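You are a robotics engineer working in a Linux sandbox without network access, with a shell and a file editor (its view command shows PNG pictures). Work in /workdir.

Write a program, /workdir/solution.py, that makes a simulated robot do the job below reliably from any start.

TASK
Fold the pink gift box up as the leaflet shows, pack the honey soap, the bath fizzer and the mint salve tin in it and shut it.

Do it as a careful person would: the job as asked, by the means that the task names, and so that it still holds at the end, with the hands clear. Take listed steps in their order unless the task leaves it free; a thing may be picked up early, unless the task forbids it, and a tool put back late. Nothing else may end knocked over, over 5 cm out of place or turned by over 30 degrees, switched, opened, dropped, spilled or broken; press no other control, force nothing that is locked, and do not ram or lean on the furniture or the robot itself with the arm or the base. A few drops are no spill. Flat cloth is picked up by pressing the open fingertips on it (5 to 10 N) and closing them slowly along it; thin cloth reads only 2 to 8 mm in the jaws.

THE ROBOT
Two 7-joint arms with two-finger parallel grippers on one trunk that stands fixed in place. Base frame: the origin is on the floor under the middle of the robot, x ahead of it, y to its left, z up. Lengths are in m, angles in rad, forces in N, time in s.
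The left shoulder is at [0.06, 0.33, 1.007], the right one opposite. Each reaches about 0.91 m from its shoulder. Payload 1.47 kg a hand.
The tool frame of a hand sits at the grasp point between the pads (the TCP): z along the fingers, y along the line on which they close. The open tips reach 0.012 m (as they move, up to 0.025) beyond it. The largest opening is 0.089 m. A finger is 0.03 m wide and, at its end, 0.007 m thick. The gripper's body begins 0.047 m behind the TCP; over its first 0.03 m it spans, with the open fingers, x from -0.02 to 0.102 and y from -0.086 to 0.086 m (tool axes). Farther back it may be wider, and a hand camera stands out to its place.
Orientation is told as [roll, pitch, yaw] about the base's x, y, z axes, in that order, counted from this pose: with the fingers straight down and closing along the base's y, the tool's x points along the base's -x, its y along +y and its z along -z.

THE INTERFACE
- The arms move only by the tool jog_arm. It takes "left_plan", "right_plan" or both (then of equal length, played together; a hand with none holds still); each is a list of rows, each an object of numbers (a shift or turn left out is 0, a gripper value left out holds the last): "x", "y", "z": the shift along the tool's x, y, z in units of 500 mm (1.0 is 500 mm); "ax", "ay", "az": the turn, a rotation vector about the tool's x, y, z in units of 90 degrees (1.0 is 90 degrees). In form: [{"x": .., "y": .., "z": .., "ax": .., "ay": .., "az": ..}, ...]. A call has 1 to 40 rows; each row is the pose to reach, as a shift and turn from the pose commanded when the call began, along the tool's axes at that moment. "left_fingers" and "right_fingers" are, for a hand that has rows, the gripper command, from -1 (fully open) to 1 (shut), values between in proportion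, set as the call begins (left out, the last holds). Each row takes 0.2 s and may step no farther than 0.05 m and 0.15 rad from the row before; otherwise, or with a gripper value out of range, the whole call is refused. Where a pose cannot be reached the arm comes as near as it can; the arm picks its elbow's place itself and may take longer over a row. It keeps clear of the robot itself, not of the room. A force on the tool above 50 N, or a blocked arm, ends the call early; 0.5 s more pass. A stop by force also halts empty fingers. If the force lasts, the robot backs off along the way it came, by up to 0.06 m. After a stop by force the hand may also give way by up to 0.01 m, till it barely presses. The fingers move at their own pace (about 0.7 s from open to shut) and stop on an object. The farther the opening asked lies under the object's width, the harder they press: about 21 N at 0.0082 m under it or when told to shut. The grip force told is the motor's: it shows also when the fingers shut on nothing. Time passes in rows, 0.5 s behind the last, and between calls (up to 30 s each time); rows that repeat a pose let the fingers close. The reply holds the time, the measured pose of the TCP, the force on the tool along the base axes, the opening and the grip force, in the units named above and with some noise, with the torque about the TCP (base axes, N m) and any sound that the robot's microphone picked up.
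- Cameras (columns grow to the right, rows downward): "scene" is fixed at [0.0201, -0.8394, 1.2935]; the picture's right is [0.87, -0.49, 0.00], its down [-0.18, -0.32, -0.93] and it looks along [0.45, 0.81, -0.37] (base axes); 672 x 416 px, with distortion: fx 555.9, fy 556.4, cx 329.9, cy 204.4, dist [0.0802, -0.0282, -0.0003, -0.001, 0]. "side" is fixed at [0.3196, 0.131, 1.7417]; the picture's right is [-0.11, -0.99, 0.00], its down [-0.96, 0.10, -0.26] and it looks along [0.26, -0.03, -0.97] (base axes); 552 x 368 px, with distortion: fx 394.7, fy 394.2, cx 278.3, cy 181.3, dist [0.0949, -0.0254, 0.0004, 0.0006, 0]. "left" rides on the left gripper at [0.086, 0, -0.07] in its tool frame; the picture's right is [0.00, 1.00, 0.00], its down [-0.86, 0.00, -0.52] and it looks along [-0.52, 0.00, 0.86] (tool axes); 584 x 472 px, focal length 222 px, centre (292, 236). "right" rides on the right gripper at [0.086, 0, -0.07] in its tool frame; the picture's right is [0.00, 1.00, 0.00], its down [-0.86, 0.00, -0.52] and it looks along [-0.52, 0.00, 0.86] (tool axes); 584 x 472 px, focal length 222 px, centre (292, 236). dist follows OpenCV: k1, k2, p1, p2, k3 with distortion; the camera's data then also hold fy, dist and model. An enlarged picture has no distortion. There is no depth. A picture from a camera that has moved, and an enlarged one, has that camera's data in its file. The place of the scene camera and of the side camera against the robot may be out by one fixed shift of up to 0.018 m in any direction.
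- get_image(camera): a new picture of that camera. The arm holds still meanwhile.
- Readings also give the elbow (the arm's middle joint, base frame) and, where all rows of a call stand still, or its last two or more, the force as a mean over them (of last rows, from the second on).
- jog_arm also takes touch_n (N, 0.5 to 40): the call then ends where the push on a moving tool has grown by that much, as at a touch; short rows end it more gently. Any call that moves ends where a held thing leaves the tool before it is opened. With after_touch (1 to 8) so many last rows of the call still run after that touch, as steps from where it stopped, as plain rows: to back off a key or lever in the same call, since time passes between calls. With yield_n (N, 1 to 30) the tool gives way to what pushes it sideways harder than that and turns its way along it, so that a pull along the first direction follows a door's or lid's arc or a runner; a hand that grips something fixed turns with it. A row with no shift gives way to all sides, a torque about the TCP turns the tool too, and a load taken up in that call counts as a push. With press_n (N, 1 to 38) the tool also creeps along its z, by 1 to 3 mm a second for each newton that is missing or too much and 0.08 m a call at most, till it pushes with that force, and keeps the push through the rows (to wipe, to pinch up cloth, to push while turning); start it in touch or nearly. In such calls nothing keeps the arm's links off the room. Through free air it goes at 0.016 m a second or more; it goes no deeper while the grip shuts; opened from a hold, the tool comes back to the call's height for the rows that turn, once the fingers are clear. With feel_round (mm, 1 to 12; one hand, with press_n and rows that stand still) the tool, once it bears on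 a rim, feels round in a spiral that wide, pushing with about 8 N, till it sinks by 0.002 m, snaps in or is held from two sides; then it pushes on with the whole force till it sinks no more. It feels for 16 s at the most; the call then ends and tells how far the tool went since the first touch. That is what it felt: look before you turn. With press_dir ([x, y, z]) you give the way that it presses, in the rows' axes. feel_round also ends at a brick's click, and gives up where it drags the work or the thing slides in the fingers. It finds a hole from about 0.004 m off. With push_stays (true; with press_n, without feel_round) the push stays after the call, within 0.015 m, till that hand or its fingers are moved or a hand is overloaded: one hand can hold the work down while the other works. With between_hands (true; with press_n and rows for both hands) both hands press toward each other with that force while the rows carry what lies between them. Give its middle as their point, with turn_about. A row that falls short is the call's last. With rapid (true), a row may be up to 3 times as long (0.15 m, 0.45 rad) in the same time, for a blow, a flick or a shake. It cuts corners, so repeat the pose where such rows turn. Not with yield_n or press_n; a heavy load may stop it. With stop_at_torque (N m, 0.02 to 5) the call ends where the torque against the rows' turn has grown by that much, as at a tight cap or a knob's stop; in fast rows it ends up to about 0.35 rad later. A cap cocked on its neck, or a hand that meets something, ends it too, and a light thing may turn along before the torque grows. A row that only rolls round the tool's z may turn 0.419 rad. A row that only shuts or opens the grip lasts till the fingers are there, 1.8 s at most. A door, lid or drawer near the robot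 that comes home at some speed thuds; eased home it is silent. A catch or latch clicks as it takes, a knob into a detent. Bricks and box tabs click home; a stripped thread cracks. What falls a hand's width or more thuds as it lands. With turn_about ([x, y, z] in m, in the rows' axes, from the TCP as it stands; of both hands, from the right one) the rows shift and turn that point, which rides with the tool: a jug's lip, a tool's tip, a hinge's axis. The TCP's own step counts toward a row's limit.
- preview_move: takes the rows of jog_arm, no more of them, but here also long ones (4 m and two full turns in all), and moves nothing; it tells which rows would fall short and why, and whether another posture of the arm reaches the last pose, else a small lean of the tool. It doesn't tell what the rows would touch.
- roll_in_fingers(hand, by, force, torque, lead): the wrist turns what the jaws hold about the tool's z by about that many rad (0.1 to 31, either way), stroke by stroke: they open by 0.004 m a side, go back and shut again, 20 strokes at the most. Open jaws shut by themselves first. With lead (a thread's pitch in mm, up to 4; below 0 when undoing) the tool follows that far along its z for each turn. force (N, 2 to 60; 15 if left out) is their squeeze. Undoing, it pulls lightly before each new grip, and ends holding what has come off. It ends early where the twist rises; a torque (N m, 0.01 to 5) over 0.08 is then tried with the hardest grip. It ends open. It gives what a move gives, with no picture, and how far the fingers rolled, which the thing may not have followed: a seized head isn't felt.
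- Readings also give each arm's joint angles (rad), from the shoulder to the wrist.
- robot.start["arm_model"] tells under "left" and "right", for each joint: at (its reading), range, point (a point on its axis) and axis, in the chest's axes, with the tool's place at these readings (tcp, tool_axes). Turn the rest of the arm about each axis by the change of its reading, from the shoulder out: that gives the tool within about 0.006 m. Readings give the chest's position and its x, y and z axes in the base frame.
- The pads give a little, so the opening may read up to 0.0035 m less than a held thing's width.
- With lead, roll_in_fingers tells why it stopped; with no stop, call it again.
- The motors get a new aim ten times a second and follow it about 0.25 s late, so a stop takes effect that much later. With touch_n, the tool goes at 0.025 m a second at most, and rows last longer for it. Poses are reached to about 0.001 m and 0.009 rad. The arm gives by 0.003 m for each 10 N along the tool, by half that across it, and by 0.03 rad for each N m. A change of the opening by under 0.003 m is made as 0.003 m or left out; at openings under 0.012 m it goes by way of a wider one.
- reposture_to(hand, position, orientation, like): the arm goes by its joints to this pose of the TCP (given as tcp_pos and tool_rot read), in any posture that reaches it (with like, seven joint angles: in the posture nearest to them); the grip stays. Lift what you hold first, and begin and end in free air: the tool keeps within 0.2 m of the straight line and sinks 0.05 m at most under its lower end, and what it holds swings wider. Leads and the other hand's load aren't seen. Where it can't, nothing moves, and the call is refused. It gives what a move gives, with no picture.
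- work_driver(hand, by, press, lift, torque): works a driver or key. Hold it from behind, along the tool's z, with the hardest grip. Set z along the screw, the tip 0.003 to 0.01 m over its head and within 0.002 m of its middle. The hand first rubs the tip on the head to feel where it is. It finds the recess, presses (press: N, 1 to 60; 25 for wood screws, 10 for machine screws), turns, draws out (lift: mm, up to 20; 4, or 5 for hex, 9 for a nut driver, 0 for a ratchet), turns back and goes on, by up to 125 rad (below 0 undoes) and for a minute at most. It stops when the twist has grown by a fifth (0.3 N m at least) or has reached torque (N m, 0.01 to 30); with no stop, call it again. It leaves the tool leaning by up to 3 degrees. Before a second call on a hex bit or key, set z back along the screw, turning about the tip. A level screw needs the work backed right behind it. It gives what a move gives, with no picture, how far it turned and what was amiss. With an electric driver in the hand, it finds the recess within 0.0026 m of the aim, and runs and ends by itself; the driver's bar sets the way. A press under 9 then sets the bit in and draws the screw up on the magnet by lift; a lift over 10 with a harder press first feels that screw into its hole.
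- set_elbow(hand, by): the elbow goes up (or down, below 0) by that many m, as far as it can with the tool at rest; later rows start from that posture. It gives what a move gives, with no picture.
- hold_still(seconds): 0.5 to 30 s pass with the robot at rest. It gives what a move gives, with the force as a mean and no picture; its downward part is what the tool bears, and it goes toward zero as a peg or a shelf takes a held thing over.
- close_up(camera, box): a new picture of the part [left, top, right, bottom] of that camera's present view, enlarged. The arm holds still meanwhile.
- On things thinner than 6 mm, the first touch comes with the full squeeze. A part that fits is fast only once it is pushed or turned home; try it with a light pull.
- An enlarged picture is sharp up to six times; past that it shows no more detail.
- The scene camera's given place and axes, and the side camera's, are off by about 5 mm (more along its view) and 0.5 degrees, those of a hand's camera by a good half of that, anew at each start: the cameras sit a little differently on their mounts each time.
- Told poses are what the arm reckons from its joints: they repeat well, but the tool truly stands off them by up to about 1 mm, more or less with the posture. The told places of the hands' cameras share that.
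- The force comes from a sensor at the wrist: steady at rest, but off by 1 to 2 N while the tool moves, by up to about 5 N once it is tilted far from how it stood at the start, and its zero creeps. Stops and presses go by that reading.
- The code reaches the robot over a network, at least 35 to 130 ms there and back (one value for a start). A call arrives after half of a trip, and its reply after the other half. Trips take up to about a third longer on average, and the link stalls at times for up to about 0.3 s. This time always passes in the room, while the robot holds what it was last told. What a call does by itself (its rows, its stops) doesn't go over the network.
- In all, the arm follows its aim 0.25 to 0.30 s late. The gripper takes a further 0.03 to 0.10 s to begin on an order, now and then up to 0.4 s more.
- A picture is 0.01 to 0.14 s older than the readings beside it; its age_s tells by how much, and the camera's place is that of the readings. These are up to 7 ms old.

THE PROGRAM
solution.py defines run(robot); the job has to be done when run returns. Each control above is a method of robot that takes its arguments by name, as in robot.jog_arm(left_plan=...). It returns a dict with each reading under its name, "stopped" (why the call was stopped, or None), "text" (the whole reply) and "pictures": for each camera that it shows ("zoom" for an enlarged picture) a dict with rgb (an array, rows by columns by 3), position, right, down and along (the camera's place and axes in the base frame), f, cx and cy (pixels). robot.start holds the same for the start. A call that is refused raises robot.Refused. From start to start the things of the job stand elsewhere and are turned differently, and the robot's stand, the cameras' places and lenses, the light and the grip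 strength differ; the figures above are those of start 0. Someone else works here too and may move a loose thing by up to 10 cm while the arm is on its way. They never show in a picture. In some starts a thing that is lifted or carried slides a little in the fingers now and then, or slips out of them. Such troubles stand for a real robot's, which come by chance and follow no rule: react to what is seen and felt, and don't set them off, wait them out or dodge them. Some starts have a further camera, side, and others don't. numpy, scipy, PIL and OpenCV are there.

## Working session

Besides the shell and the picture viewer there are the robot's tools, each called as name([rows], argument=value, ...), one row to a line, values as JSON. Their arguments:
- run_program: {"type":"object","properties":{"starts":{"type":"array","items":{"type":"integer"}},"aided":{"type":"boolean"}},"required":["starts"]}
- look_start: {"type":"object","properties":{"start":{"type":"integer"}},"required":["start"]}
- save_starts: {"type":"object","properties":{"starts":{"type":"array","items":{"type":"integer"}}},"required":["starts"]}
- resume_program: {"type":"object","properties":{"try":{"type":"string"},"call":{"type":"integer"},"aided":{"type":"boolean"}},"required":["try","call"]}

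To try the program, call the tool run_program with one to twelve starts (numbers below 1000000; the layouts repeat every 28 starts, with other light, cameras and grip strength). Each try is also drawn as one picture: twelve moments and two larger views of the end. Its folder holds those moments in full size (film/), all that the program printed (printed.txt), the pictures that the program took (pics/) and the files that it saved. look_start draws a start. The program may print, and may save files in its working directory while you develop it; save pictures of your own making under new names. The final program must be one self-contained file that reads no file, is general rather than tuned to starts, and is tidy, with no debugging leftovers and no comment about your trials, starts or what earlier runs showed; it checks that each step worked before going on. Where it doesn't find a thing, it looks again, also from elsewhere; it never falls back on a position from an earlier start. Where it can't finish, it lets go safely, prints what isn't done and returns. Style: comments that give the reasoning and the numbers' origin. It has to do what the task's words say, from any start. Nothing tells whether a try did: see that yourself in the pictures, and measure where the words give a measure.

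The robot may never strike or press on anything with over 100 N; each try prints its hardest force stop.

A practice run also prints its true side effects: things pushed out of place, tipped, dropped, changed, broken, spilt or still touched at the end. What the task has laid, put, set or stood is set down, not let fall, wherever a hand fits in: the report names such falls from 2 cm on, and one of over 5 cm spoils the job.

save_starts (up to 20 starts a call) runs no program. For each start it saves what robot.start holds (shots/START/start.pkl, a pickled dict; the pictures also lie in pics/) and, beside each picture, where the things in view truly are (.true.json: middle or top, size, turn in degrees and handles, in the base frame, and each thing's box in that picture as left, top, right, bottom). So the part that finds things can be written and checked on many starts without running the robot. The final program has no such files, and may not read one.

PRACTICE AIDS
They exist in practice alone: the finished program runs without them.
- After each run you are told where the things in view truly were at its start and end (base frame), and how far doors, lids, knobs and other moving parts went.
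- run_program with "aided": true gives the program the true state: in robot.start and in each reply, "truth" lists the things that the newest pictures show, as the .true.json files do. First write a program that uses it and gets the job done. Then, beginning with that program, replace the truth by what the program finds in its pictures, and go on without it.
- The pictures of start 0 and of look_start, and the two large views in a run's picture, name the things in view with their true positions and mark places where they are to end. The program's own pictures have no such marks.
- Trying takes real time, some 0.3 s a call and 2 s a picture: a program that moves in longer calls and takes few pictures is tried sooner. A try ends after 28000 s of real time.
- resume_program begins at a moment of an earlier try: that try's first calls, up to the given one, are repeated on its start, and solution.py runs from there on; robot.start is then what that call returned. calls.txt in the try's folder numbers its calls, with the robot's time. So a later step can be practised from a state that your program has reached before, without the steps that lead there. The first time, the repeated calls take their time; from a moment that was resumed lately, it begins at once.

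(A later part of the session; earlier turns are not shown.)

```bash
cd /workdir && ls dev/src dev/bak/src_059 && wc -l dev/src/*.py && cat dev/rs.py && cat dev/e11.py
```

```text
dev/bak/src_059:
a_geom.py
b_motion.py
c_blank.py
d_sight.py
dev_start0.py
dev_util.py
e_room.py
f_job.py

dev/src:
a_geom.py
b_motion.py
c_blank.py
d_sight.py
dev_start0.py
dev_util.py
e_room.py
f_job.py
  210 dev/src/a_geom.py
  219 dev/src/b_motion.py
  126 dev/src/c_blank.py
  324 dev/src/d_sight.py
    1 dev/src/dev_start0.py
   79 dev/src/dev_util.py
   43 dev/src/e_room.py
  885 dev/src/f_job.py
 1887 total
# usage: rs.py exp.py [run step [last]]  -> builds solution.py (resuming at that step's saved state) and prints the call number
import sys,glob,base64,zlib,pickle
src=''.join(open(f).read() for f in sorted(glob.glob('/workdir/dev/src/[a-z]_*.py'))+sorted(glob.glob('/workdir/dev/src/dev_*.py')))
e=open(sys.argv[1]).read(); a=sys.argv[2:]
if a and a[0]!='-':
    d=(glob.glob(f'/workdir/runs/{a[0]}') or sorted(glob.glob(f'/workdir/runs/{a[0]}*')))[-1]; b=open(f'{d}/job_{a[1]}.pkl','rb').read()
    e=e.replace('#RESUME',f"FIRST,LAST,BLOB={a[1]!r},{(a[2] if len(a)>2 else None)!r},{base64.b64encode(zlib.compress(b))!r}"); print(d.split('/')[-1],'call',pickle.loads(b)[2])
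elif a: e=e.replace('#RESUME',f"LAST={a[1]!r}")
open('/workdir/solution.py','w').write(src+e); compile(src+e,'s','exec')
FIRST,LAST,BLOB=None,None,None
#RESUME
def run(robot):
    J=Job(robot); steps=[s for s,_ in J.steps()]; names=[s.__name__ for s in steps]
    if BLOB:
        import base64,zlib; load_job(J,zlib.decompress(base64.b64decode(BLOB)))
    try:
        for step in steps[names.index(FIRST) if FIRST else 0:names.index(LAST)+1 if LAST else None]:
            print('==',step.__name__,getattr(J.rig,'ncall',0),J.rig.state['time']); save_job(J,step.__name__)
            if 'before_step' in globals(): before_step(J,step.__name__)
            if not J.do(step): print('NOT DONE',step.__name__); break
        else:
            if not LAST: J.withdraw(*J.rig.hands)
            print('DONE',angs(J.rig))
    except Exception: print('Traceback',traceback.format_exc()[-900:])
    dump_log()
```

```bash
cd /workdir && cat dev/src/a_geom.py dev/src/b_motion.py
```

```text
"""Folds the pink gift box as its leaflet shows, packs the soap, the fizzer and the tin in it and shuts it.

The box is a one-piece mailer of 3 mm corrugated card. Three of its properties shape the whole method:

- Its creases spring back, so each panel is bent well past square and held there (see at_rest).
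- It is so light that a push on one panel only slides it, or bends a weaker crease. Panels are therefore pinched
  and twisted about their crease, with the table taking the reaction, or the other hand holds the box down.
- Lying flat, it offers nothing to pinch. The first panels are raised by a fingertip's friction on their cut edge.

Only the hand cameras are used. A model of the blank is fitted to their pictures, which gives the box's place and
the angles of its creases. The two arms disagree by a few millimetres, so each hand looks for itself before it acts.
Every step ends with a check. If that fails, both hands let go, the box is found anew and the step is taken up
from the state it is seen to be in.

Lengths are in mm, angles in degrees and forces in N; they become the robot's own units only where it is called.
A pose is a pair: the TCP's place, and a matrix whose columns are the tool's axes.
"""
import re
from contextlib import suppress

import cv2
import numpy as np
from scipy.spatial.transform import Rotation

# ---------------------------------------------------------------------------------------------------------------------
# Geometry, and the shape of the arms and hands
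# ---------------------------------------------------------------------------------------------------------------------

HANDS = ('left', 'right')
X, Y, Z = np.eye(3)
TOOL_AT_ZERO = np.diag([-1.0, 1.0, -1.0])  # the tool's axes when roll, pitch and yaw read 0
OPEN = 89                                  # the gripper's largest opening


def vec(*v):
    return np.array(v, float)


def unit(v):
    return np.asarray(v, float) / np.linalg.norm(v)


def sind(a):
    return np.sin(np.radians(a))


def cosd(a):
    return np.cos(np.radians(a))


def turn(axis, degrees):
    return cv2.Rodrigues(unit(axis) * np.radians(degrees))[0]


def tool(z, x):
    """The tool's axes with the fingers along z and the camera on the side toward x."""
    z = unit(z)
    x = unit(np.asarray(x, float) - z * np.dot(x, z))
    return np.column_stack([x, np.cross(z, x), z])


def upright(heading):
    """Fingers straight down, with the camera on the side that this heading (counted from x) points to."""
    return tool(-Z, vec(cosd(heading), sind(heading), 0))


def tip_reach(width):
    """How far the tips stand beyond the TCP. They swing on 55 mm links: 12 mm out when open, 25 mm at the most."""
    return np.sqrt(55.0 ** 2 - (width / 2 - 9.0) ** 2) - 30.1


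def fingertip(rot, toward, width):
    """In the tool's frame, the inner edge of that fingertip which lies farther toward a direction."""
    return vec(0, np.sign(rot[:, 1] @ toward) * width / 2, tip_reach(width))


def placed(point, rot, on_tool):
    """The pose that brings a point of the tool to a point in the room."""
    return np.asarray(point, float) - rot @ np.asarray(on_tool, float), rot


def raised(pose, height):
    return pose[0] + height * Z, pose[1]


def backed(pose, by):
    """The pose drawn back along the fingers."""
    return pose[0] - by * pose[1][:, 2], pose[1]


class Frame:
    """Where a thing lies on the table: the middle of its underside, and its turn about the vertical."""

    def __init__(self, origin, yaw):
        self.origin, self.yaw = np.array(origin, float), float(yaw)
        self.rot = turn(Z, yaw)

    def tipped(self, pivot, degrees):
        """The frame tipped about its own x through a pivot."""
        frame = Frame(self.origin, self.yaw)
        frame.rot = self.rot @ turn(X, degrees)
        frame.origin = self.point(pivot) - frame.rot @ pivot
        return frame

    def point(self, p):
        return np.asarray(p, float) @ self.rot.T + self.origin

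    def local(self, p):
        return (np.asarray(p, float) - self.origin) @ self.rot

    def pose(self, point, rot, on_tool=(0, 0, 0)):
        return placed(self.point(point), self.rot @ rot, on_tool)


def between(start, goal):
    """Frames from one to another, no more than 15 mm and 4 degrees apart."""
    count = 2 + int(max(abs(goal.yaw - start.yaw) / 4, np.linalg.norm(goal.origin - start.origin) / 15))
    return [Frame(start.origin + t * (goal.origin - start.origin), start.yaw + t * (goal.yaw - start.yaw))
            for t in np.linspace(0, 1, count)]


class Chain:
    """An arm's kinematics, from the model that the robot gives. Joint angles are in rad.

    Left to itself, the arm may take a posture in which a long twist runs into a joint's limit. So postures are
    chosen here, as near as can be to REST: elbow up, wrist bent forward and all rolls in mid range.
    """
    REST = vec(0.3, 0.1, 0.0, 1.7, 0.0, 1.4, 0.0)
    WEIGHT = vec(0.3, 1.0, 3.0, 0.3, 1.0, 0.3, 0.1)  # the upper arm's roll counts most: it swings the elbow sideways

    def __init__(self, model, chest, axes):
        axes, chest = np.array(axes, float).T, 1000 * np.array(chest)
        self.at = np.array(model['at'])
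        self.low, self.high = np.array(model['range']).T
        self.points = 1000 * np.array(model['point']) @ axes.T + chest
        self.axes = np.array([unit(axes @ a) for a in model['axis']])
        self.tcp = 1000 * axes @ model['tcp'] + chest
        self.rot = Rotation.from_matrix(axes @ np.array(model['tool_axes']).T).as_matrix()

    def forward(self, q):
        """The TCP, the tool's axes, and each joint's point and axis."""
        rot, shift, points, axes = np.eye(3), np.zeros(3), [], []
        for point, axis, angle in zip(self.points, self.axes, q - self.at):
            points.append(rot @ point + shift)
            axes.append(rot @ axis)
            rot = rot @ cv2.Rodrigues(axis * angle)[0]
            shift = points[-1] - rot @ point
        return rot @ self.tcp + shift, rot @ self.rot, np.array(points), np.array(axes)

    def solve(self, pose, q, relax=40):
        """Damped least squares from q: the joint angles, and by how much they miss (1 rad counts as 300 mm).

        For the first relax rounds the arm's spare freedom is drawn toward REST.
        """
        q = np.array(q, float)
        for i in range(relax + 20):
            p, rot, points, axes = self.forward(q)
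            miss = np.r_[pose[0] - p, 300 * cv2.Rodrigues(pose[1] @ rot.T)[0].ravel()]
            if i >= relax and np.linalg.norm(miss) < 0.1:
                break
            jac = np.vstack([np.cross(axes, p - points).T, 300 * axes.T])
            inverse = jac.T @ np.linalg.inv(jac @ jac.T + 100 * np.eye(6))
            step = inverse @ miss
            if i < relax:
                pull = 0.2 * self.WEIGHT * (self.REST - q)
                step += pull - inverse @ (jac @ pull)
            step *= min(1.0, 0.4 / max(np.abs(step).max(), 1e-9))
            q = np.clip(q + step, self.low + 0.03, self.high - 0.03)
        return q, np.linalg.norm(miss)

    def posture(self, pose):
        """The easiest posture for a pose. The last roll can go either way round, so it is begun from three sides."""
        found = [self.solve(pose, np.r_[self.REST[:6], roll]) for roll in (-2.0, 0.0, 2.0)]
        return min(found, key=lambda f: f[1] + self.WEIGHT @ (f[0] - self.REST) ** 2)


def hand_blocks(width):
    """The hand as blocks (ranges of the tool's x, y and z), measured on the gripper.

    First the camera, its bracket, the block opposite it, the body and the wrist; then for each finger its
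    plate (31 x 6.3 mm), the rib on its back, its link and its knuckle.
    """
    tip, half = tip_reach(width), width / 2
    blocks = [(72, 109, -15, 15, -102, -63), (38, 80, -7, 7, -132, -88), (-61, -25, -18, 18, -118, -79),
              (-25, 25, -52, 52, -100, -47), (-38, 38, -52, 52, -250, -100)]
    for x, y0, y1, z0, z1 in ((15.5, half, half + 6.3, tip - 43, tip),
                              (8.3, half, half + 12.7, tip - 43, tip - 9),
                              (14, 0.75 * half, half + 22, -50, tip - 43),
                              (10, half, 51 + 0.4 * width, -55 - 0.35 * width, tip - 56)):
        blocks += [(-x, x, y0, y1, z0, z1), (-x, x, -y1, -y0, z0, z1)]
    return np.array(blocks, float).reshape(-1, 3, 2)


def block_points(block, spacing):
    """Points on a block's faces."""
    lines = [np.linspace(a, b, int((b - a) / spacing) + 2) for a, b in block]
    grid = np.stack(np.meshgrid(*lines), -1).reshape(-1, 3)
    return grid[np.any((grid == block[:, 0]) | (grid == block[:, 1]), axis=1)]


def hand_points(pose, width, spacing):
    return np.vstack([block_points(b, spacing) for b in hand_blocks(width)]) @ pose[1].T + pose[0]


def gap_to_hand(points, pose, width):
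    """How near the nearest of the points comes to a hand in this pose."""
    local = ((points - pose[0]) @ pose[1])[:, None]
    blocks = hand_blocks(width)
    outside = np.maximum(np.maximum(blocks[:, :, 0] - local, local - blocks[:, :, 1]), 0)
    return np.sqrt((outside ** 2).sum(-1).min())


# ---------------------------------------------------------------------------------------------------------------------
# Moving the hands
# ---------------------------------------------------------------------------------------------------------------------

class Trouble(Exception):
    """A step has not gone as it should."""


class Refusal(Trouble):
    """The arm cannot make a move; nothing was hit."""


def check(condition, complaint):
    if not condition:
        raise Trouble(complaint)


class Hand:
    """One arm with its gripper and its camera.

    aim is the pose last commanded, from which the robot counts the rows of the next call. loaded tells that the
    fingers are meant to hold something. cast and mount are the camera's colour cast and its offset from its told place.
    """
    GIVE = 0.6  # mm for each N by which the commanded pose stays below the true one after a press

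    def __init__(self, rig, name):
        self.rig, self.name, self.chain = rig, name, rig.chains[name]
        self.side = 1 if name == 'left' else -1
        self.aim = self.pose
        self.loaded = False
        self.cast, self.mount = None, np.zeros(6)

    def read(self, key):
        return np.array(self.rig.state[f'{self.name}_{key}'])

    @property
    def pose(self):
        return (1000 * self.read('tcp_pos'),
                Rotation.from_euler('xyz', self.read('tool_rot')).as_matrix() @ TOOL_AT_ZERO)

    @property
    def width(self):
        return 1000 * float(self.read('width'))

    @property
    def force(self):
        return self.read('contact_force')

    def where(self, on_tool):
        p, rot = self.pose
        return p + rot @ np.asarray(on_tool, float)

    def look(self):
        picture = self.rig.call('get_image', camera=self.name)['pictures'][self.name]
        keep(self.rig, self, None)  # DEV
        return View(self, picture)

    def attitude(self, rot):
        """A tool's lean from upright (a rotation vector) and its heading.

        The heading is counted from where this arm's last joint meets its limit, so that no turn passes through there.
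        """
        axis = np.cross(-Z, rot[:, 2])
        lean = axis * np.arccos(np.clip(-rot[2, 2], -1, 1)) / max(np.linalg.norm(axis), 1e-9)
        x, y, _ = cv2.Rodrigues(-lean)[0] @ rot[:, 0]
        least = -200 if self.side > 0 else -135
        return np.r_[lean, (np.degrees(np.arctan2(y, x)) - least) % 360 + least]

    def in_reach(self, pose):
        """A quick test, with lengths from the arm's model.

        The wrist bends 247 mm behind the TCP and 76 mm off the tool's axis. That point lies 649 mm from the shoulder
        when the arm is stretched, and about 240 mm when it is folded.
        """
        x, y, z = (self.chain.points[0] - pose[0]) @ pose[1] + 247 * Z
        return 240 < np.hypot(np.hypot(x, y) - 76, z) < 640

    def drawn_in(self, pose):
        """The pose, shifted level toward the shoulder as far as it takes to bring it within reach."""
        inward = unit((self.chain.points[0] - pose[0]) * (1, 1, 0))
        return next(filter(self.in_reach, [(pose[0] + by * inward, pose[1]) for by in range(0, 400, 10)]), pose)

    def can_take(self, pose):
        """Whether the arm reaches a pose with 0.6 rad of its last joint's range to spare."""
        if not self.in_reach(pose):
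            return False
        posture, miss = self.chain.posture(pose)
        return miss < 1 and abs(posture[6]) < 2.5

    def row(self, pose):
        """A pose as a row of jog_arm: from the aim, along the tool's axes, in units of 500 mm and 90 degrees."""
        p, rot = self.aim
        shift = rot.T @ (pose[0] - p) / 500
        twist = cv2.Rodrigues(rot.T @ pose[1])[0].ravel() / (np.pi / 2)
        return dict(zip(('x', 'y', 'z', 'ax', 'ay', 'az'), np.r_[shift, twist].tolist()))

    def false_alarm(self, stop):
        """Half-open fingers that card pries apart count as holding it, and the robot stops when they come free."""
        return 'held thing' in stop and not self.loaded

    def follow(self, *poses, step=35.0, swing=7.0, opening=None, rest=0, may_stop=False, **options):
        """Go through poses in rows of at most step and swing (0.2 s each), then stand for rest rows.

        Tells whether the end was reached. A stop on the way is Trouble unless may_stop is set.
        """
        path, last = [], self.aim
        for p, rot in poses:
            twist = cv2.Rodrigues(last[1].T @ rot)[0].ravel()
            count = int(np.ceil(max(np.linalg.norm(p - last[0]) / step,
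                                    np.degrees(np.linalg.norm(twist)) / swing, 1)))
            path += [(last[0] + (p - last[0]) * t, last[1] @ cv2.Rodrigues(twist * t)[0])
                     for t in np.arange(1, count + 1) / count]
            last = p, rot
        path += [last] * rest
        if opening is not None:
            options[f'{self.name}_fingers'] = float(np.clip(1 - 2 * opening / OPEN, -1, 1))
        false_alarms = 0
        while path:
            part = path[:40]  # the most that one call takes
            reply = self.rig.call('jog_arm', **{f'{self.name}_plan': [self.row(p) for p in part]}, **options)
            stop = reply['stopped'] or ('out of reach' if 'out of reach' in reply['text'] else None)
            if not stop:
                self.aim, path = part[-1], path[40:]
                continue
            self.aim = self.pose
            if self.false_alarm(stop) and false_alarms < 4:
                print('ALARM', stop[:60])  # DEV
                false_alarms += 1
                done = re.search(r'row (\d+)', stop)
                path = path[int(done.group(1)) - 1 if done else 0:]
            elif may_stop:
                return False
            else:
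                print('STOP', stop[:200], self.pose[0], self.force, self.read('joint angles'))  # DEV
                raise (Trouble if reply['stopped'] else Refusal)(f'the {self.name} hand was stopped ({stop})')
        return True

    def shift(self, by, **options):
        return self.follow((self.aim[0] + np.asarray(by, float), self.aim[1]), **options)

    def grip(self, opening):
        self.follow(opening=opening, rest=3)

    def approach(self, pose):
        """The last stretch to a pose, guarded: brushing past card takes less than 12 N, landing on it more."""
        self.follow(pose, step=5, touch_n=12)

    def touch(self, by, newtons=3.0):
        """Creep on until something is felt; tells whether it was. A moving tool's reading is off by up to 2 N."""
        return not self.shift(by, step=2.5, touch_n=newtons, may_stop=True)

    def press(self, newtons, rows=8, shift=(0, 0, 0)):
        """Press straight down, and go on pressing while the other hand works."""
        self.shift(shift, rest=rows, press_n=newtons, push_stays=True, press_dir=(self.aim[1].T @ -Z).tolist())
        self.aim = self.pose

    def let_up(self, by):
        """End a press, and rise by so much more."""
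        self.shift((by + self.GIVE * max(self.force[2], 0)) * Z)
        self.aim = self.pose

    def sweep(self, pose, **options):
        """Straight to a pose, turning the way round that the wrist allows."""
        start, end = (np.r_[p, self.attitude(rot)] for p, rot in (self.aim, pose))
        count = 2 + int(max(abs(end[6] - start[6]) / 20, np.linalg.norm(end[3:6] - start[3:6]) / 0.35))
        way = np.linspace(start, end, count)[1:]
        return self.follow(*[(w[:3], cv2.Rodrigues(w[3:6])[0] @ upright(w[6])) for w in way], **options)

    def travel(self, pose, then=(), height=0):
        """Through free air, by way of height, to a pose, in a posture that also suits the poses that follow."""
        if self.aim[0][2] < height - 1:
            with suppress(Refusal):  # where a joint's limit ends the rise, the move by the joints gets clear of it
                self.follow(self.drawn_in(raised(self.aim, height - self.aim[0][2])))
        above = raised(pose, max(height - pose[0][2], 0))
        poses = [above, *then]
        posture = self.chain.posture(poses[-1])[0]
        for earlier in poses[-2::-1]:
            posture = self.chain.solve(earlier, posture, relax=5)[0]
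        angles = Rotation.from_matrix(above[1] @ TOOL_AT_ZERO.T).as_euler('xyz')
        try:
            stop = self.rig.call('reposture_to', hand=self.name, position=(above[0] / 1000).tolist(),
                                 orientation=angles.tolist(), like=posture.tolist())['stopped']
        except Refusal:
            print('REFUSED', above[0])  # DEV
            self.sweep(above)
        else:
            self.aim = self.pose if stop else above
            if stop and self.false_alarm(stop):
                self.sweep(above)
            elif stop:
                raise Trouble(f'the {self.name} hand was stopped ({stop})')
        if above[0][2] > pose[0][2]:
            self.follow(pose)


class Rig:
    """The robot, its newest readings, and the number of clicks that its microphone has heard."""

    def __init__(self, robot):
        self.robot, self.state, self.clicks = robot, dict(robot.start), 0
        start = robot.start
        start = start if 'arm_model' in start else START0  # DEV
        self.chains = {h: Chain(start['arm_model'][h], start['chest position'], start['chest axes']) for h in HANDS}
        self.hands = self.left, self.right = [Hand(self, h) for h in HANDS]

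    def call(self, control, **arguments):
        try:
            reply = getattr(self.robot, control)(**arguments)
        except self.robot.Refused as refusal:
            raise Refusal(str(refusal)) from refusal
        self.state.update(reply)
        self.ncall = getattr(self, 'ncall', 0) + 1  # DEV
        self.clicks += sum(line.count('click') for line in reply['text'].split('\n') if 'heard' in line)
        return reply

    def wait(self, seconds):
        self.call('hold_still', seconds=seconds)
```

```bash
cd /workdir && cat dev/src/c_blank.py
```

```text
# ---------------------------------------------------------------------------------------------------------------------
# The model of the box
# ---------------------------------------------------------------------------------------------------------------------
# The box's frame lies under the middle of its base, with the sides toward +-x, the front wall toward -y and the lid
# toward +y. All sizes are measured on the flat blank. A crease's angle is 0 when flat and 90 when folded square.
# Parts that come in pairs are named (name, s), where s is the sign of their x.

HALF_X, HALF_Y = 86.5, 81.5  # from the middle of the base to its creases
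EAR_Y = 78.2                 # the ears' creases are set in by the card's thickness
WALL = 49.1                  # the walls' height
MID = 1.5                    # half the card's thickness: it bends about its middle layer

SIDE, FRONT_EAR, BACK_EAR, WING = ({s: (name, s) for s in (-1, 1)}
                                   for name in ('side', 'front ear', 'back ear', 'wing'))

# The front wall is double: 'front' is its outer half, 'rim' the narrow top and 'inner' the half that carries the tabs.
# These are the shapes in which its three creases rest after the first curl, and after a roll that was broken off.
CURLED = {'front': 25, 'rim': 26, 'inner': 12}
HALF_ROLLED = {'front': 52, 'rim': 48, 'inner': 55}
SHUT = {'back': 90, 'lid': 90, 'flap': 90}


def at_rest(angle):
    """Where a crease of this card comes to rest after it has been held at an angle for about 10 s.

    It is elastic up to 17 degrees and keeps 68 % of what is beyond that, so staying square takes about 149 degrees.
    """
    return 0.68 * (angle - 17)


def likely_shapes(crease):
    """The shapes that work on a crease may leave behind, whether or not it came off; the least folded first."""
    if crease == 'front':
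        return [dict.fromkeys(CURLED, 0), CURLED, HALF_ROLLED]
    if crease == 'lid':
        sprung = ((20, 0, 70), (37, 0, 70), (50, 0, 70), (50, 25, 70), (50, 48, 70), (70, 55, 70), (85, 65, 70),
                  (88, 78, 90), (88, 85, 20))
        return [dict(zip(SHUT, angles)) for angles in sprung] + [SHUT]
    ear = -10, 30, 60, 87
    angles = {'side': (0, 15, 45, 70, 88), 'front ear': ear, 'back ear': ear, 'back': (0, 12, 19, 26, 33, 40, 47),
              'wing': (0, 45, 70, 88), 'flap': (0, 25, 48, 70)}
    return [{crease: angle} for angle in angles[crease if isinstance(crease, str) else crease[0]]]


def cut_panels():
    """name: (parent, point on its crease, way out from the crease, outline), all on the flat blank."""
    def across(y0, x0, y1, x1):
        return [(-x0, y0), (x0, y0), (x1, y1), (-x1, y1)]

    panels = {'base': (None, None, None, across(-HALF_Y, HALF_X, HALF_Y, HALF_X)),
              'front': ('base', -HALF_Y * Y, -Y, across(-HALF_Y, 88.5, -130.6, 88.5)),
              'rim': ('front', -130.6 * Y, -Y, across(-130.6, 84, -137.3, 84)),
              'inner': ('rim', -137.3 * Y, -Y, across(-137.3, 84, -184.2, 81)),
              'back': ('base', HALF_Y * Y, Y, across(HALF_Y, HALF_X, 130.6, HALF_X)),
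              'lid': ('back', 130.6 * Y, Y, across(130.6, 82.3, 284, 82.3)),
              'flap': ('lid', 284 * Y, Y, across(284, 77, 324.5, 65.5))}
    side = [(HALF_X, -EAR_Y), (135.7, -EAR_Y), (135.7, EAR_Y), (HALF_X, EAR_Y)]
    front_ear = [(90, -EAR_Y), (134.2, -EAR_Y), (134.2, -116.5), (124.5, -137.5), (90, -137.5)]
    back_ear = [(89.5, EAR_Y), (133.5, EAR_Y), (133.5, 116), (124, 135.5), (89.5, 135.5)]
    wing = [(82.3 + s, 137.3 + s * s / 36.5) for s in np.linspace(0, 40.5, 6)] + [(122.8, 262), (82.3, 277)]
    for s in (-1, 1):
        for name, parent, crease, out, outline in ((SIDE[s], 'base', s * HALF_X * X, s * X, side),
                                                   (FRONT_EAR[s], SIDE[s], -EAR_Y * Y, -Y, front_ear),
                                                   (BACK_EAR[s], SIDE[s], EAR_Y * Y, Y, back_ear),
                                                   (WING[s], 'lid', s * 82.3 * X, s * X, wing)):
            panels[name] = parent, crease, out, [(s * x, y) for x, y in outline]
    return panels


PANELS = cut_panels()


def folded(name, angles):
    """Turn and shift that take a panel from the flat blank to its place at these crease angles."""
    parent, crease, out, _ = PANELS[name]
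    if parent is None:
        return np.eye(3), np.zeros(3)
    rot, shift = folded(parent, angles)
    bend, crease = turn(np.cross(out, Z), angles.get(name, 0)), crease + MID * Z
    return rot @ bend, shift + rot @ (crease - bend @ crease)


def pinch(box, angles, name, spot, way, camera):
    """The pose of a hand that pinches a panel.

    The tips' spot, the fingers' way and the camera's side are told on the flat blank, so the pose follows the panel
    as it folds, and a series of such poses twists it about its crease.
    """
    rot, shift = folded(name, angles)
    return box.pose(rot @ vec(*spot, MID) + shift, rot @ tool(way, camera), (0, 0, tip_reach(2 * MID)))


def edge_samples(outline):
    corners = np.c_[outline, np.full(len(outline), MID)]
    samples = []
    for a, b in zip(corners, np.roll(corners, -1, axis=0)):
        count = int(np.linalg.norm(b - a) / 5)
        samples += [(a + (b - a) * (i + 0.5) / count, unit(b - a), Z) for i in range(count)]
    return np.array(samples)


def is_cut(x, y):
    """An edge that belongs to one panel alone is cut, and shows the card's white core; one shared is a crease."""
    return sum(cv2.pointPolygonTest(np.float32(panel[3]), (x, y), True) > -0.2 for panel in PANELS.values()) == 1


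EDGE_SAMPLES = {name: edge_samples(panel[3]) for name, panel in PANELS.items()}
IS_CUT = np.array([is_cut(x, y) for samples in EDGE_SAMPLES.values() for x, y, _ in samples[:, 0]])


def edges(box, angles):
    """Points every 5 mm along all panels' edges, the edges' directions and the panels' normals."""
    parts = []
    for name, samples in EDGE_SAMPLES.items():
        rot, shift = folded(name, angles)
        parts.append(samples @ (box.rot @ rot).T + np.outer((1, 0, 0), box.point(shift)))
    return np.vstack(parts).transpose(1, 0, 2)


def slabs(box, angles):
    """For each panel, the corners of its two faces, lower and upper in turn."""
    for name, panel in PANELS.items():
        rot, shift = folded(name, angles)
        yield box.point(np.array([(x, y, z) for x, y in panel[3] for z in (0, 2 * MID)]) @ rot.T + shift)
```

```bash
cd /workdir && cat dev/src/d_sight.py dev/src/e_room.py
```

```text
# ---------------------------------------------------------------------------------------------------------------------
# Seeing
# ---------------------------------------------------------------------------------------------------------------------
# Colours are log ratios (red / green and blue / green) less those of the grey table, which takes out shade, exposure
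# and the camera's cast. On that scale the card's red is about 0.25, and that of the table 0.

IS_PINK = 0.11

# The share of the model's outline that a picture confirms. In the right place it is 0.7 or more, even in a close view
# with panels edge-on. A box shifted along one of its edges still agrees along that edge, which can make up nearly 0.6.
SURE, LIKELY, PASSABLE = 0.8, 0.62, 0.45

# How far a hand's camera may sit from its told place, by the robot's data: mm across and along the view, then degrees.
MOUNT_DOUBT = [3, 3, 7, 0.3, 0.3, 0.3]


def sample(image, pixels, mode=cv2.INTER_LINEAR):
    pixels = np.clip(pixels, -99, 9999).astype(np.float32)
    return cv2.remap(image, pixels[..., 0], pixels[..., 1], mode, borderValue=0)


def fill_hull(image, pixels):
    if len(pixels) > 2:
        hull = cv2.convexHull(np.round(8 * np.clip(pixels, -3000, 3000)).astype(np.int32))
        cv2.fillConvexPoly(image, hull, 1, shift=3)


def filled(like, contours):
    return cv2.drawContours(np.zeros(like.shape, np.uint8), contours, -1, 1, -1) > 0


def grown(mask, by):
    disc = cv2.getStructuringElement(cv2.MORPH_ELLIPSE, (2 * by + 1,) * 2)
    return cv2.dilate(mask.astype(np.uint8), disc) > 0


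class View:
    """A hand camera's picture. clear marks the pixels that count: not the robot, and not too dark to have a colour."""

    def __init__(self, hand, picture):
        self.hand = hand
        self.origin = 1000 * np.array(picture['position'])
        self.axes = np.column_stack([picture[k] for k in ('right', 'down', 'along')])
        self.focal, self.centre = picture['f'], vec(picture['cx'], picture['cy']) - 0.5
        red, green, blue = np.log(cv2.GaussianBlur(np.float32(picture['rgb']), (0, 0), 0.7) + 1).transpose(2, 0, 1)
        self.bright, self.red, self.blue = green, red - green, blue - green
        self.clear = ~grown(self.robot_in_view() | (np.maximum(red, green) < np.log(50)), 2)
        if hand.cast is None:  # the first picture is taken above the table
            table = self.plain_patches(0.13, 0.18)[0]
            hand.cast = np.median(self.red[table]), np.median(self.blue[table])
        self.red -= hand.cast[0]
        self.blue -= hand.cast[1]
        # Wood and the soap are reddish too, but lack the card's blue (0.04), and the fizzer has too much of it.
        self.pink = np.clip(self.red - np.maximum(abs(self.blue - 0.04) - 0.07, 0), 0, 0.3)

    def plain_patches(self, red, blue):
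        """The even regions that are grey to within these limits, the one most squarely below the camera first."""
        plain = np.hypot(*np.gradient(cv2.GaussianBlur(self.bright, (0, 0), 1.0))) < 0.013
        plain &= self.clear & (abs(self.red) < red) & (abs(self.blue) < blue)
        labels = cv2.connectedComponents(cv2.morphologyEx(np.uint8(plain), cv2.MORPH_OPEN, np.ones((3, 3))))[1]
        rays = self.rays(np.indices(labels.shape)[::-1].reshape(2, -1).T)
        steep = np.bincount(labels.ravel(), (rays[:, 2] / np.linalg.norm(rays, axis=1)) ** 8)[1:]
        return [labels == 1 + i for i in np.argsort(-steep)[:6]]

    def seen(self, points, mount=None):
        """Points in the camera's own frame, corrected for how it sits on its mount."""
        mount = self.hand.mount if mount is None else mount
        return ((points - self.origin) @ self.axes - mount[:3]) @ cv2.Rodrigues(np.radians(mount[3:]))[0]

    def project(self, points, mount=None):
        seen = self.seen(points, mount)
        return self.centre + self.focal * seen[..., :2] / np.maximum(seen[..., 2:], 1)

    def rays(self, pixels):
        rays = np.c_[(pixels - self.centre) / self.focal, np.ones(len(pixels))]
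        return rays @ cv2.Rodrigues(np.radians(self.hand.mount[3:]))[0].T @ self.axes.T

    @property
    def eye(self):
        return self.origin + self.axes @ self.hand.mount[:3]

    def on_level(self, rays, height):
        """Where rays from the camera meet a level plane."""
        return self.eye + rays * (height - self.eye[2]) / np.minimum(rays[:, 2:], -1e-3)

    def from_above(self, image, grid):
        """The picture laid out on a grid of points on the table."""
        return sample(np.float32(image), self.project(grid)) * (self.seen(grid)[..., 2] > 30)

    def robot_in_view(self):
        """What the hands and the arms (taken as 70 mm in radius) hide. A camera doesn't see itself or its bracket."""
        mask = np.zeros(self.bright.shape, np.uint8)
        for hand in self.hand.rig.hands:
            (p, rot), blocks = hand.pose, hand_blocks(hand.width)
            for block in blocks[2:] if hand is self.hand else blocks:
                points = block_points(block, 10) @ rot.T + p
                fill_hull(mask, self.project(points[self.seen(points)[:, 2] > 5]))
            joints = hand.chain.forward(hand.read('joint angles'))[2]
            links = np.vstack([np.linspace(joints[a], joints[b], 12) for a, b in ((1, 3), (3, 5))])
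            for (u, v), depth in zip(self.project(links), self.seen(links)[:, 2]):
                if depth > 60:
                    cv2.circle(mask, (int(u), int(v)), int(self.focal * 70 / depth), 1, -1)
        return mask > 0

    def drawing(self, box, angles):
        """The model's pink as this camera would see it, without the white cut edges, and which edge samples show."""
        points, ways, faces = edges(box, angles)
        pixels, shown = self.project(points), self.seen(points)[:, 2] > 30
        pink, white = np.zeros(self.bright.shape, np.uint8), IS_CUT.copy()
        for slab in slabs(box, angles):
            fill_hull(pink, self.project(slab))
            normal = unit(slab[1] - slab[0])
            up = int(normal @ (self.eye - slab[0]) > MID)
            face = np.zeros_like(pink)
            fill_hull(face, self.project(slab[up::2]))
            # How deep each sample lies behind this panel's near face; a panel's own samples lie MID behind it.
            behind = sample(face, pixels[None], cv2.INTER_NEAREST)[0] * ((points - slab[up]) @ normal) * (1 - 2 * up)
            shown &= behind < 4
            white &= behind < 1
        corners = [points + 2.8 * a * ways + MID * b * faces for a in (-1, 1) for b in (-1, 1)]
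        strips = np.zeros_like(pink)
        for strip in self.project(np.stack(corners, axis=1)[white & shown]):
            fill_hull(strips, strip)
        return pink > strips, shown

    def mismatch(self, box, angles):
        """Pink that sticks out of the model by over 5 px, and other colours inside it, as a share of its area.

        Only pink that is joined to the box counts, since the leaflet's drawings are pink too.
        """
        drawn = self.drawing(box, angles)[0]
        pink = (self.pink > IS_PINK) & self.clear
        patches = cv2.connectedComponents(np.uint8(drawn | pink))[1]
        stray = np.isin(patches, patches[drawn]) & ~grown(drawn, 5)
        bare = ~grown(~drawn | pink | ~self.clear, 2)
        return (stray.sum() + bare.sum()) / max(drawn.sum(), 1)

    def outline(self, box, angles):
        """The edge samples at which the model's pink ends in this picture: their indices, outward normals and pixels.

        At a crease the pink ends at the card's outermost face. At a cut edge it ends at the face toward the camera,
        and, where the white core shows wide enough, once more on the far side of that.
        """
        points, ways, faces = edges(box, angles)
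        pink, shown = self.drawing(box, angles)
        middle = self.project(points)
        along = self.project(points + ways) - middle
        across = along[:, ::-1] * (1, -1) / np.maximum(np.linalg.norm(along, axis=1), 1e-6)[:, None]
        thick = abs(np.sum((self.project(points + MID * faces) - middle) * across, axis=1))
        front = np.sign(np.sum(faces * (self.eye - points), axis=1))[:, None]
        to_front = np.sum((self.project(points + MID * faces * front) - middle) * across, axis=1)
        found = []
        for sign in (1, -1):
            normals, ends = sign * across, np.where(IS_CUT, sign * to_front, thick)
            for offset, allowed in ((ends, shown), (-ends, shown & IS_CUT & (ends > 1.5))):
                pixels = middle + normals * offset[:, None]
                line = pixels[:, None] + normals[:, None] * vec(-4, -2, 2, 3.5)[:, None]
                usable = allowed & (sample(np.uint8(pink), line, cv2.INTER_NEAREST) == (1, 1, 0, 0)).all(axis=1)
                usable &= sample(np.uint8(self.clear), line, cv2.INTER_NEAREST).all(axis=1)
                found.append((np.flatnonzero(usable), normals[usable], pixels[usable]))
        return [np.concatenate(part) for part in zip(*found)]

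    def pink_ends(self, pixels, normals, reach):
        """How many px along each normal the pink ends in the picture (nan where it doesn't within reach).

        An 8 px window slides along in half pixels. The sharpest step wins, the nearer one among equals, and the
        colour in the window's middle 5.5 px then places the step to a fraction of a pixel.
        """
        offsets = np.arange(-reach - 4, reach + 4.1, 0.5)
        line = pixels[:, None] + normals[:, None] * offsets[:, None]
        windows = np.lib.stride_tricks.sliding_window_view(sample(self.pink, line), 17, axis=1)
        inside, outside = windows[..., :5].mean(-1), windows[..., 12:].mean(-1)
        sharp = windows[..., 4:8].mean(-1) - windows[..., 9:13].mean(-1)
        sharp = np.where((inside > 0.12) & (outside < 0.09), sharp - 0.03 * abs(offsets[8:-8]) / reach, 0)
        pick = np.arange(len(pixels)), sharp.argmax(axis=1)
        share = (windows[pick][:, 3:14].mean(-1) - outside[pick]) / np.maximum(inside[pick] - outside[pick], 0.01)
        return np.where(sharp[pick] > 0.04, offsets[8 + pick[1]] + 5.5 * (share - 0.5), np.nan)


class Fit:
    """The model of the box fitted to pictures by its outline, starting from a place that is roughly right.

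    loose gives the creases that may change and by how much; height says the same of the table's height. For the hands
    in mounts, the camera's offset is fitted and set as well. The results are box, angles, matched (the number of
    outline samples within 2 px), score (those less all the others) and share (see SURE).
    """

    def __init__(self, views, box, angles, loose=None, mounts=(), height=0.01):
        loose = loose or {}
        start = np.r_[box.origin, box.yaw, [angles.get(n, 0) for n in loose], *[h.mount for h in mounts]]
        doubt = np.r_[15, 15, height, 5, list(loose.values()), MOUNT_DOUBT * len(mounts)]
        first_mount = 4 + len(loose)

        def model(state):
            return Frame(state[:3], state[3]), {**angles, **dict(zip(loose, state[4:]))}

        def mount(state, hand):
            return state[first_mount + 6 * mounts.index(hand):][:6] if hand in mounts else hand.mount

        state = start.copy()
        for reach in (16, 12, 8, 5, 3, 3):  # Gauss-Newton rounds, with an ever narrower search for the edges
            states = [state] + [state + 0.1 * e for e in np.eye(len(state))]
            points = [edges(*model(s))[0] for s in states]
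            rows, misses = [np.zeros((0, len(state)))], [np.zeros(0)]
            for view in views:
                index, normals, pixels = view.outline(*model(state))
                if len(index):
                    moved = np.array([view.project(p[index], mount(s, view.hand)) for p, s in zip(points, states)])
                    rows.append(np.sum((moved[1:] - moved[0]) * normals, axis=2).T / 0.1)
                    misses.append(view.pink_ends(pixels, normals, reach))
            rows, misses = np.vstack(rows), np.concatenate(misses)
            found = np.isfinite(misses)
            rows, misses, step = rows[found], misses[found], np.zeros(len(state))
            for _ in range(4):
                # Outliers lose their weight. Neighbours err together, so 25 samples count as one that is good to 1 px.
                weights = 0.04 / (1 + ((misses - rows @ step) / (0.3 * reach)) ** 2) ** 2
                information = rows.T @ (rows * weights[:, None]) + np.diag(doubt ** -2)
                step = np.linalg.solve(information, rows.T @ (weights * misses) + (start - state) / doubt ** 2)
            state += step
            for hand in mounts:
                hand.mount = mount(state, hand).copy()
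        self.box, self.angles = model(state)
        errors = abs(misses - rows @ step)
        self.matched = int(np.sum(errors < 2))
        self.score = 2 * self.matched - len(found)
        self.share = np.sum(errors < 4) / len(found) if self.matched >= 25 else 0.0


def match(views, masks, solids, near, yaws, radius, cell, size):
    """The frame within radius of near at which the solids' outlines best cover the masks, and how well they do.

    The masks are laid out on the table in cells. Outlines (of up to size from their middle) are slid over them; the
    mask's colour counts for an outline inside it, and against it in a band round it. A full cover gives about 1.
    """
    half, span, height = int(size / cell), int(radius / cell), near.origin[2]
    x, y = np.meshgrid(*[cell * np.arange(-half - span, half + span + 1)] * 2)
    grid = near.origin + np.dstack([x, y, 0 * x])
    evidence = [v.from_above(v.clear * np.where(m, 1, -1), grid) for v, m in zip(views, masks)]
    best = -np.inf, near, 0
    for yaw in yaws:
        score, area = 0, 1
        for view, colour in zip(views, evidence):
            shadow = np.zeros((2 * half + 1,) * 2, np.uint8)
            for solid in solids(Frame(near.origin, yaw)):
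                fill_hull(shadow, (view.on_level(solid - view.eye, height) - near.origin)[:, :2] / cell + half)
            template = np.float32(shadow + 0.5 * (shadow - 1.0 * grown(shadow, 7)))
            score += cv2.matchTemplate(colour, template, cv2.TM_CCORR)
            area += shadow.sum()
        if score.max() > best[0]:
            row, column = np.unravel_index(score.argmax(), score.shape)
            best = score.max(), Frame(grid[row + half, column + half], yaw), score.max() / area
    return best[1:]


def search_box(views, angles, near, yaws, radius):
    """The rough place of the box in a given shape, good enough to start a Fit from."""
    masks = [view.pink > IS_PINK for view in views]
    return match(views, masks, lambda frame: slabs(frame, angles), near, yaws, radius, 4.0, 400)[0]


class Good:
    """One of the things to pack.

    size is its length, width and height. hue is its colour's direction in the plane of red and blue, and vivid two
    thirds of that colour's strength in dull light, which tells it from pale things such as beige furniture. berth is
    its place in the box. frame is where it was last seen or put, and hold the hand's heading and lean while it is held.
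    """

    def __init__(self, name, size, hue, vivid, berth):
        self.name, self.size, self.hue, self.vivid, self.berth = name, vec(*size), hue, vivid, berth
        self.round, self.frame, self.hold = size[0] == size[1], None, None
        self.radius = size[0] / 2 if self.round else np.hypot(*size[:2]) / 2

    def solid(self, frame):
        angles = np.arange(0, 360, 15)
        ring = np.c_[cosd(angles), sind(angles)] if self.round else vec((1, 1), (1, -1), (-1, -1), (-1, 1))
        return [frame.point([(*corner, z) for corner in ring * self.size[:2] / 2 for z in (0, self.size[2])])]

    def in_berth(self, box):
        return Frame(box.point((*self.berth, 2 * MID)), box.yaw + 90)

    def overlap(self, frame, other, its_frame):
        """The area that this good and another would share."""
        shapes = [cv2.convexHull(np.float32(g.solid(f)[0][:, :2])) for g, f in ((self, frame), (other, its_frame))]
        return cv2.intersectConvexConvex(*shapes)[0]

    def blobs(self, view, strength, core=0.0):
        """The outlines of patches that have this good's hue at a given strength, and a fifth of them at core."""
        along = view.red * cosd(self.hue) + view.blue * sind(self.hue)
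        across = view.blue * cosd(self.hue) - view.red * sind(self.hue)
        mask = np.uint8(view.clear & (along > strength) & (abs(across) < 0.025 + 0.2 * along))
        mask = cv2.morphologyEx(mask, cv2.MORPH_CLOSE, np.ones((3, 3)))
        for blob in cv2.findContours(mask, cv2.RETR_EXTERNAL, cv2.CHAIN_APPROX_SIMPLE)[0]:
            if cv2.contourArea(blob) > 10 and np.percentile(along[filled(mask, [blob])], 80) > core:
                yield blob

    def find(self, views, height):
        """Its frame on a table of this height, or None unless about half of it shows.

        Strong patches of a fitting area are the candidates. The outline is matched to a weaker mask, which takes in
        the soap's pale ends. A find counts for less the farther it is from the camera and from the last known place.
        """
        best = 0.45, None
        for view in views:
            for blob in self.blobs(view, 0.13, self.vivid):
                rim = view.on_level(view.rays(cv2.convexHull(blob)[:, 0]), height + self.size[2] / 2)
                middle = vec(*(rim.min(0) + rim.max(0))[:2] / 2, height)
                away = np.linalg.norm(middle - view.origin)
                if 900 < cv2.contourArea(np.float32(rim[:, :2])) < 7000 and away < 650:
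                    frame, share = match([view], [filled(view.clear, list(self.blobs(view, 0.055)))], self.solid,
                                         Frame(middle, 0), [0] if self.round else range(0, 180, 2), 20, 1.0, 75)
                    moved = np.linalg.norm(middle - self.frame.origin) if self.frame else 0
                    best = max(best, (share - away / 4000 - moved / 2000, frame), key=lambda b: b[0])
        self.share = best[0]  # DEV
        return best[1]


def the_goods():
    """The berths leave room along the box's x for the fingers, and along the walls for the lid's wings and flap."""
    return [Good('honey soap', (75, 46, 20), -76, 0.3, (-36, 0)),
            Good('mint salve tin', (47, 47, 19), -127, 0.15, (35, 31)),
            Good('bath fizzer', (50, 50, 20), 57, 0.2, (35, -26))]


class Table:
    """A map of the table's top, in 4 mm cells over all that the arms can reach.

    edge is the x of its front edge. to_obstacle tells how far each place is from things that stand up, such as the
    leaflet and the robot's own stand (out to x = 185); to_rim, how far it is from anything but free table.
    """
    CORNER, CELL, SHAPE = vec(150, -600), 4.0, (360, 215)

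    def __init__(self, views, box, goods):
        x, y = np.meshgrid(*[self.CELL * np.arange(n) for n in self.SHAPE[::-1]])
        self.grid = np.dstack([x, y, 0 * x]) + np.r_[self.CORNER, box.origin[2]]
        loose = grown(self.painted([*slabs(box, {}), *[g.solid(g.frame)[0] for g in goods]]), 6)
        bare = np.zeros(self.SHAPE, bool)
        for view in views:
            for patch in view.plain_patches(0.03, 0.04):
                patch = view.from_above(patch, self.grid) > 0.5
                if np.sum(patch & loose) > 100:  # the table is the plain grey that the box and the goods lie on
                    bare |= patch
        # The edge is where most rows of the map turn to bare table. Plain patches stop about 8 mm short of it.
        begins = np.sum(bare[:, 1:] & ~bare[:, :-1] & ~loose[:, 1:], axis=0)
        self.edge = self.grid[0, 1 + np.convolve(begins, (1, 1, 1), 'same').argmax(), 0] - 8
        # Whatever is neither counts as an obstacle, unseen parts included, but not specks under 24 mm.
        foreign = cv2.morphologyEx(np.uint8(~bare & ~loose), cv2.MORPH_OPEN, np.ones((6, 6))) > 0
        behind_edge = self.grid[..., 0] > self.edge + 16
        self.to_obstacle = self.distances(foreign & behind_edge | (self.grid[..., 0] < 185))
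        self.to_rim = self.distances(foreign | ~behind_edge)

    def painted(self, shapes):
        mask = np.zeros(self.SHAPE, np.uint8)
        for shape in shapes:
            fill_hull(mask, (shape[:, :2] - self.CORNER) / self.CELL)
        return mask > 0

    def distances(self, mask):
        return self.CELL * cv2.distanceTransform(np.uint8(~mask), cv2.DIST_L2, 5)

    def read(self, layer, points):
        """A layer's values under points; OpenCV takes them only in lots of under 32768."""
        points = np.asarray(points)[..., :2].reshape(-1, 1, 2)
        return np.concatenate([sample(layer, (part - self.CORNER) / self.CELL)[:, 0]
                               for part in np.array_split(points, len(points) // 30000 + 1)])
```

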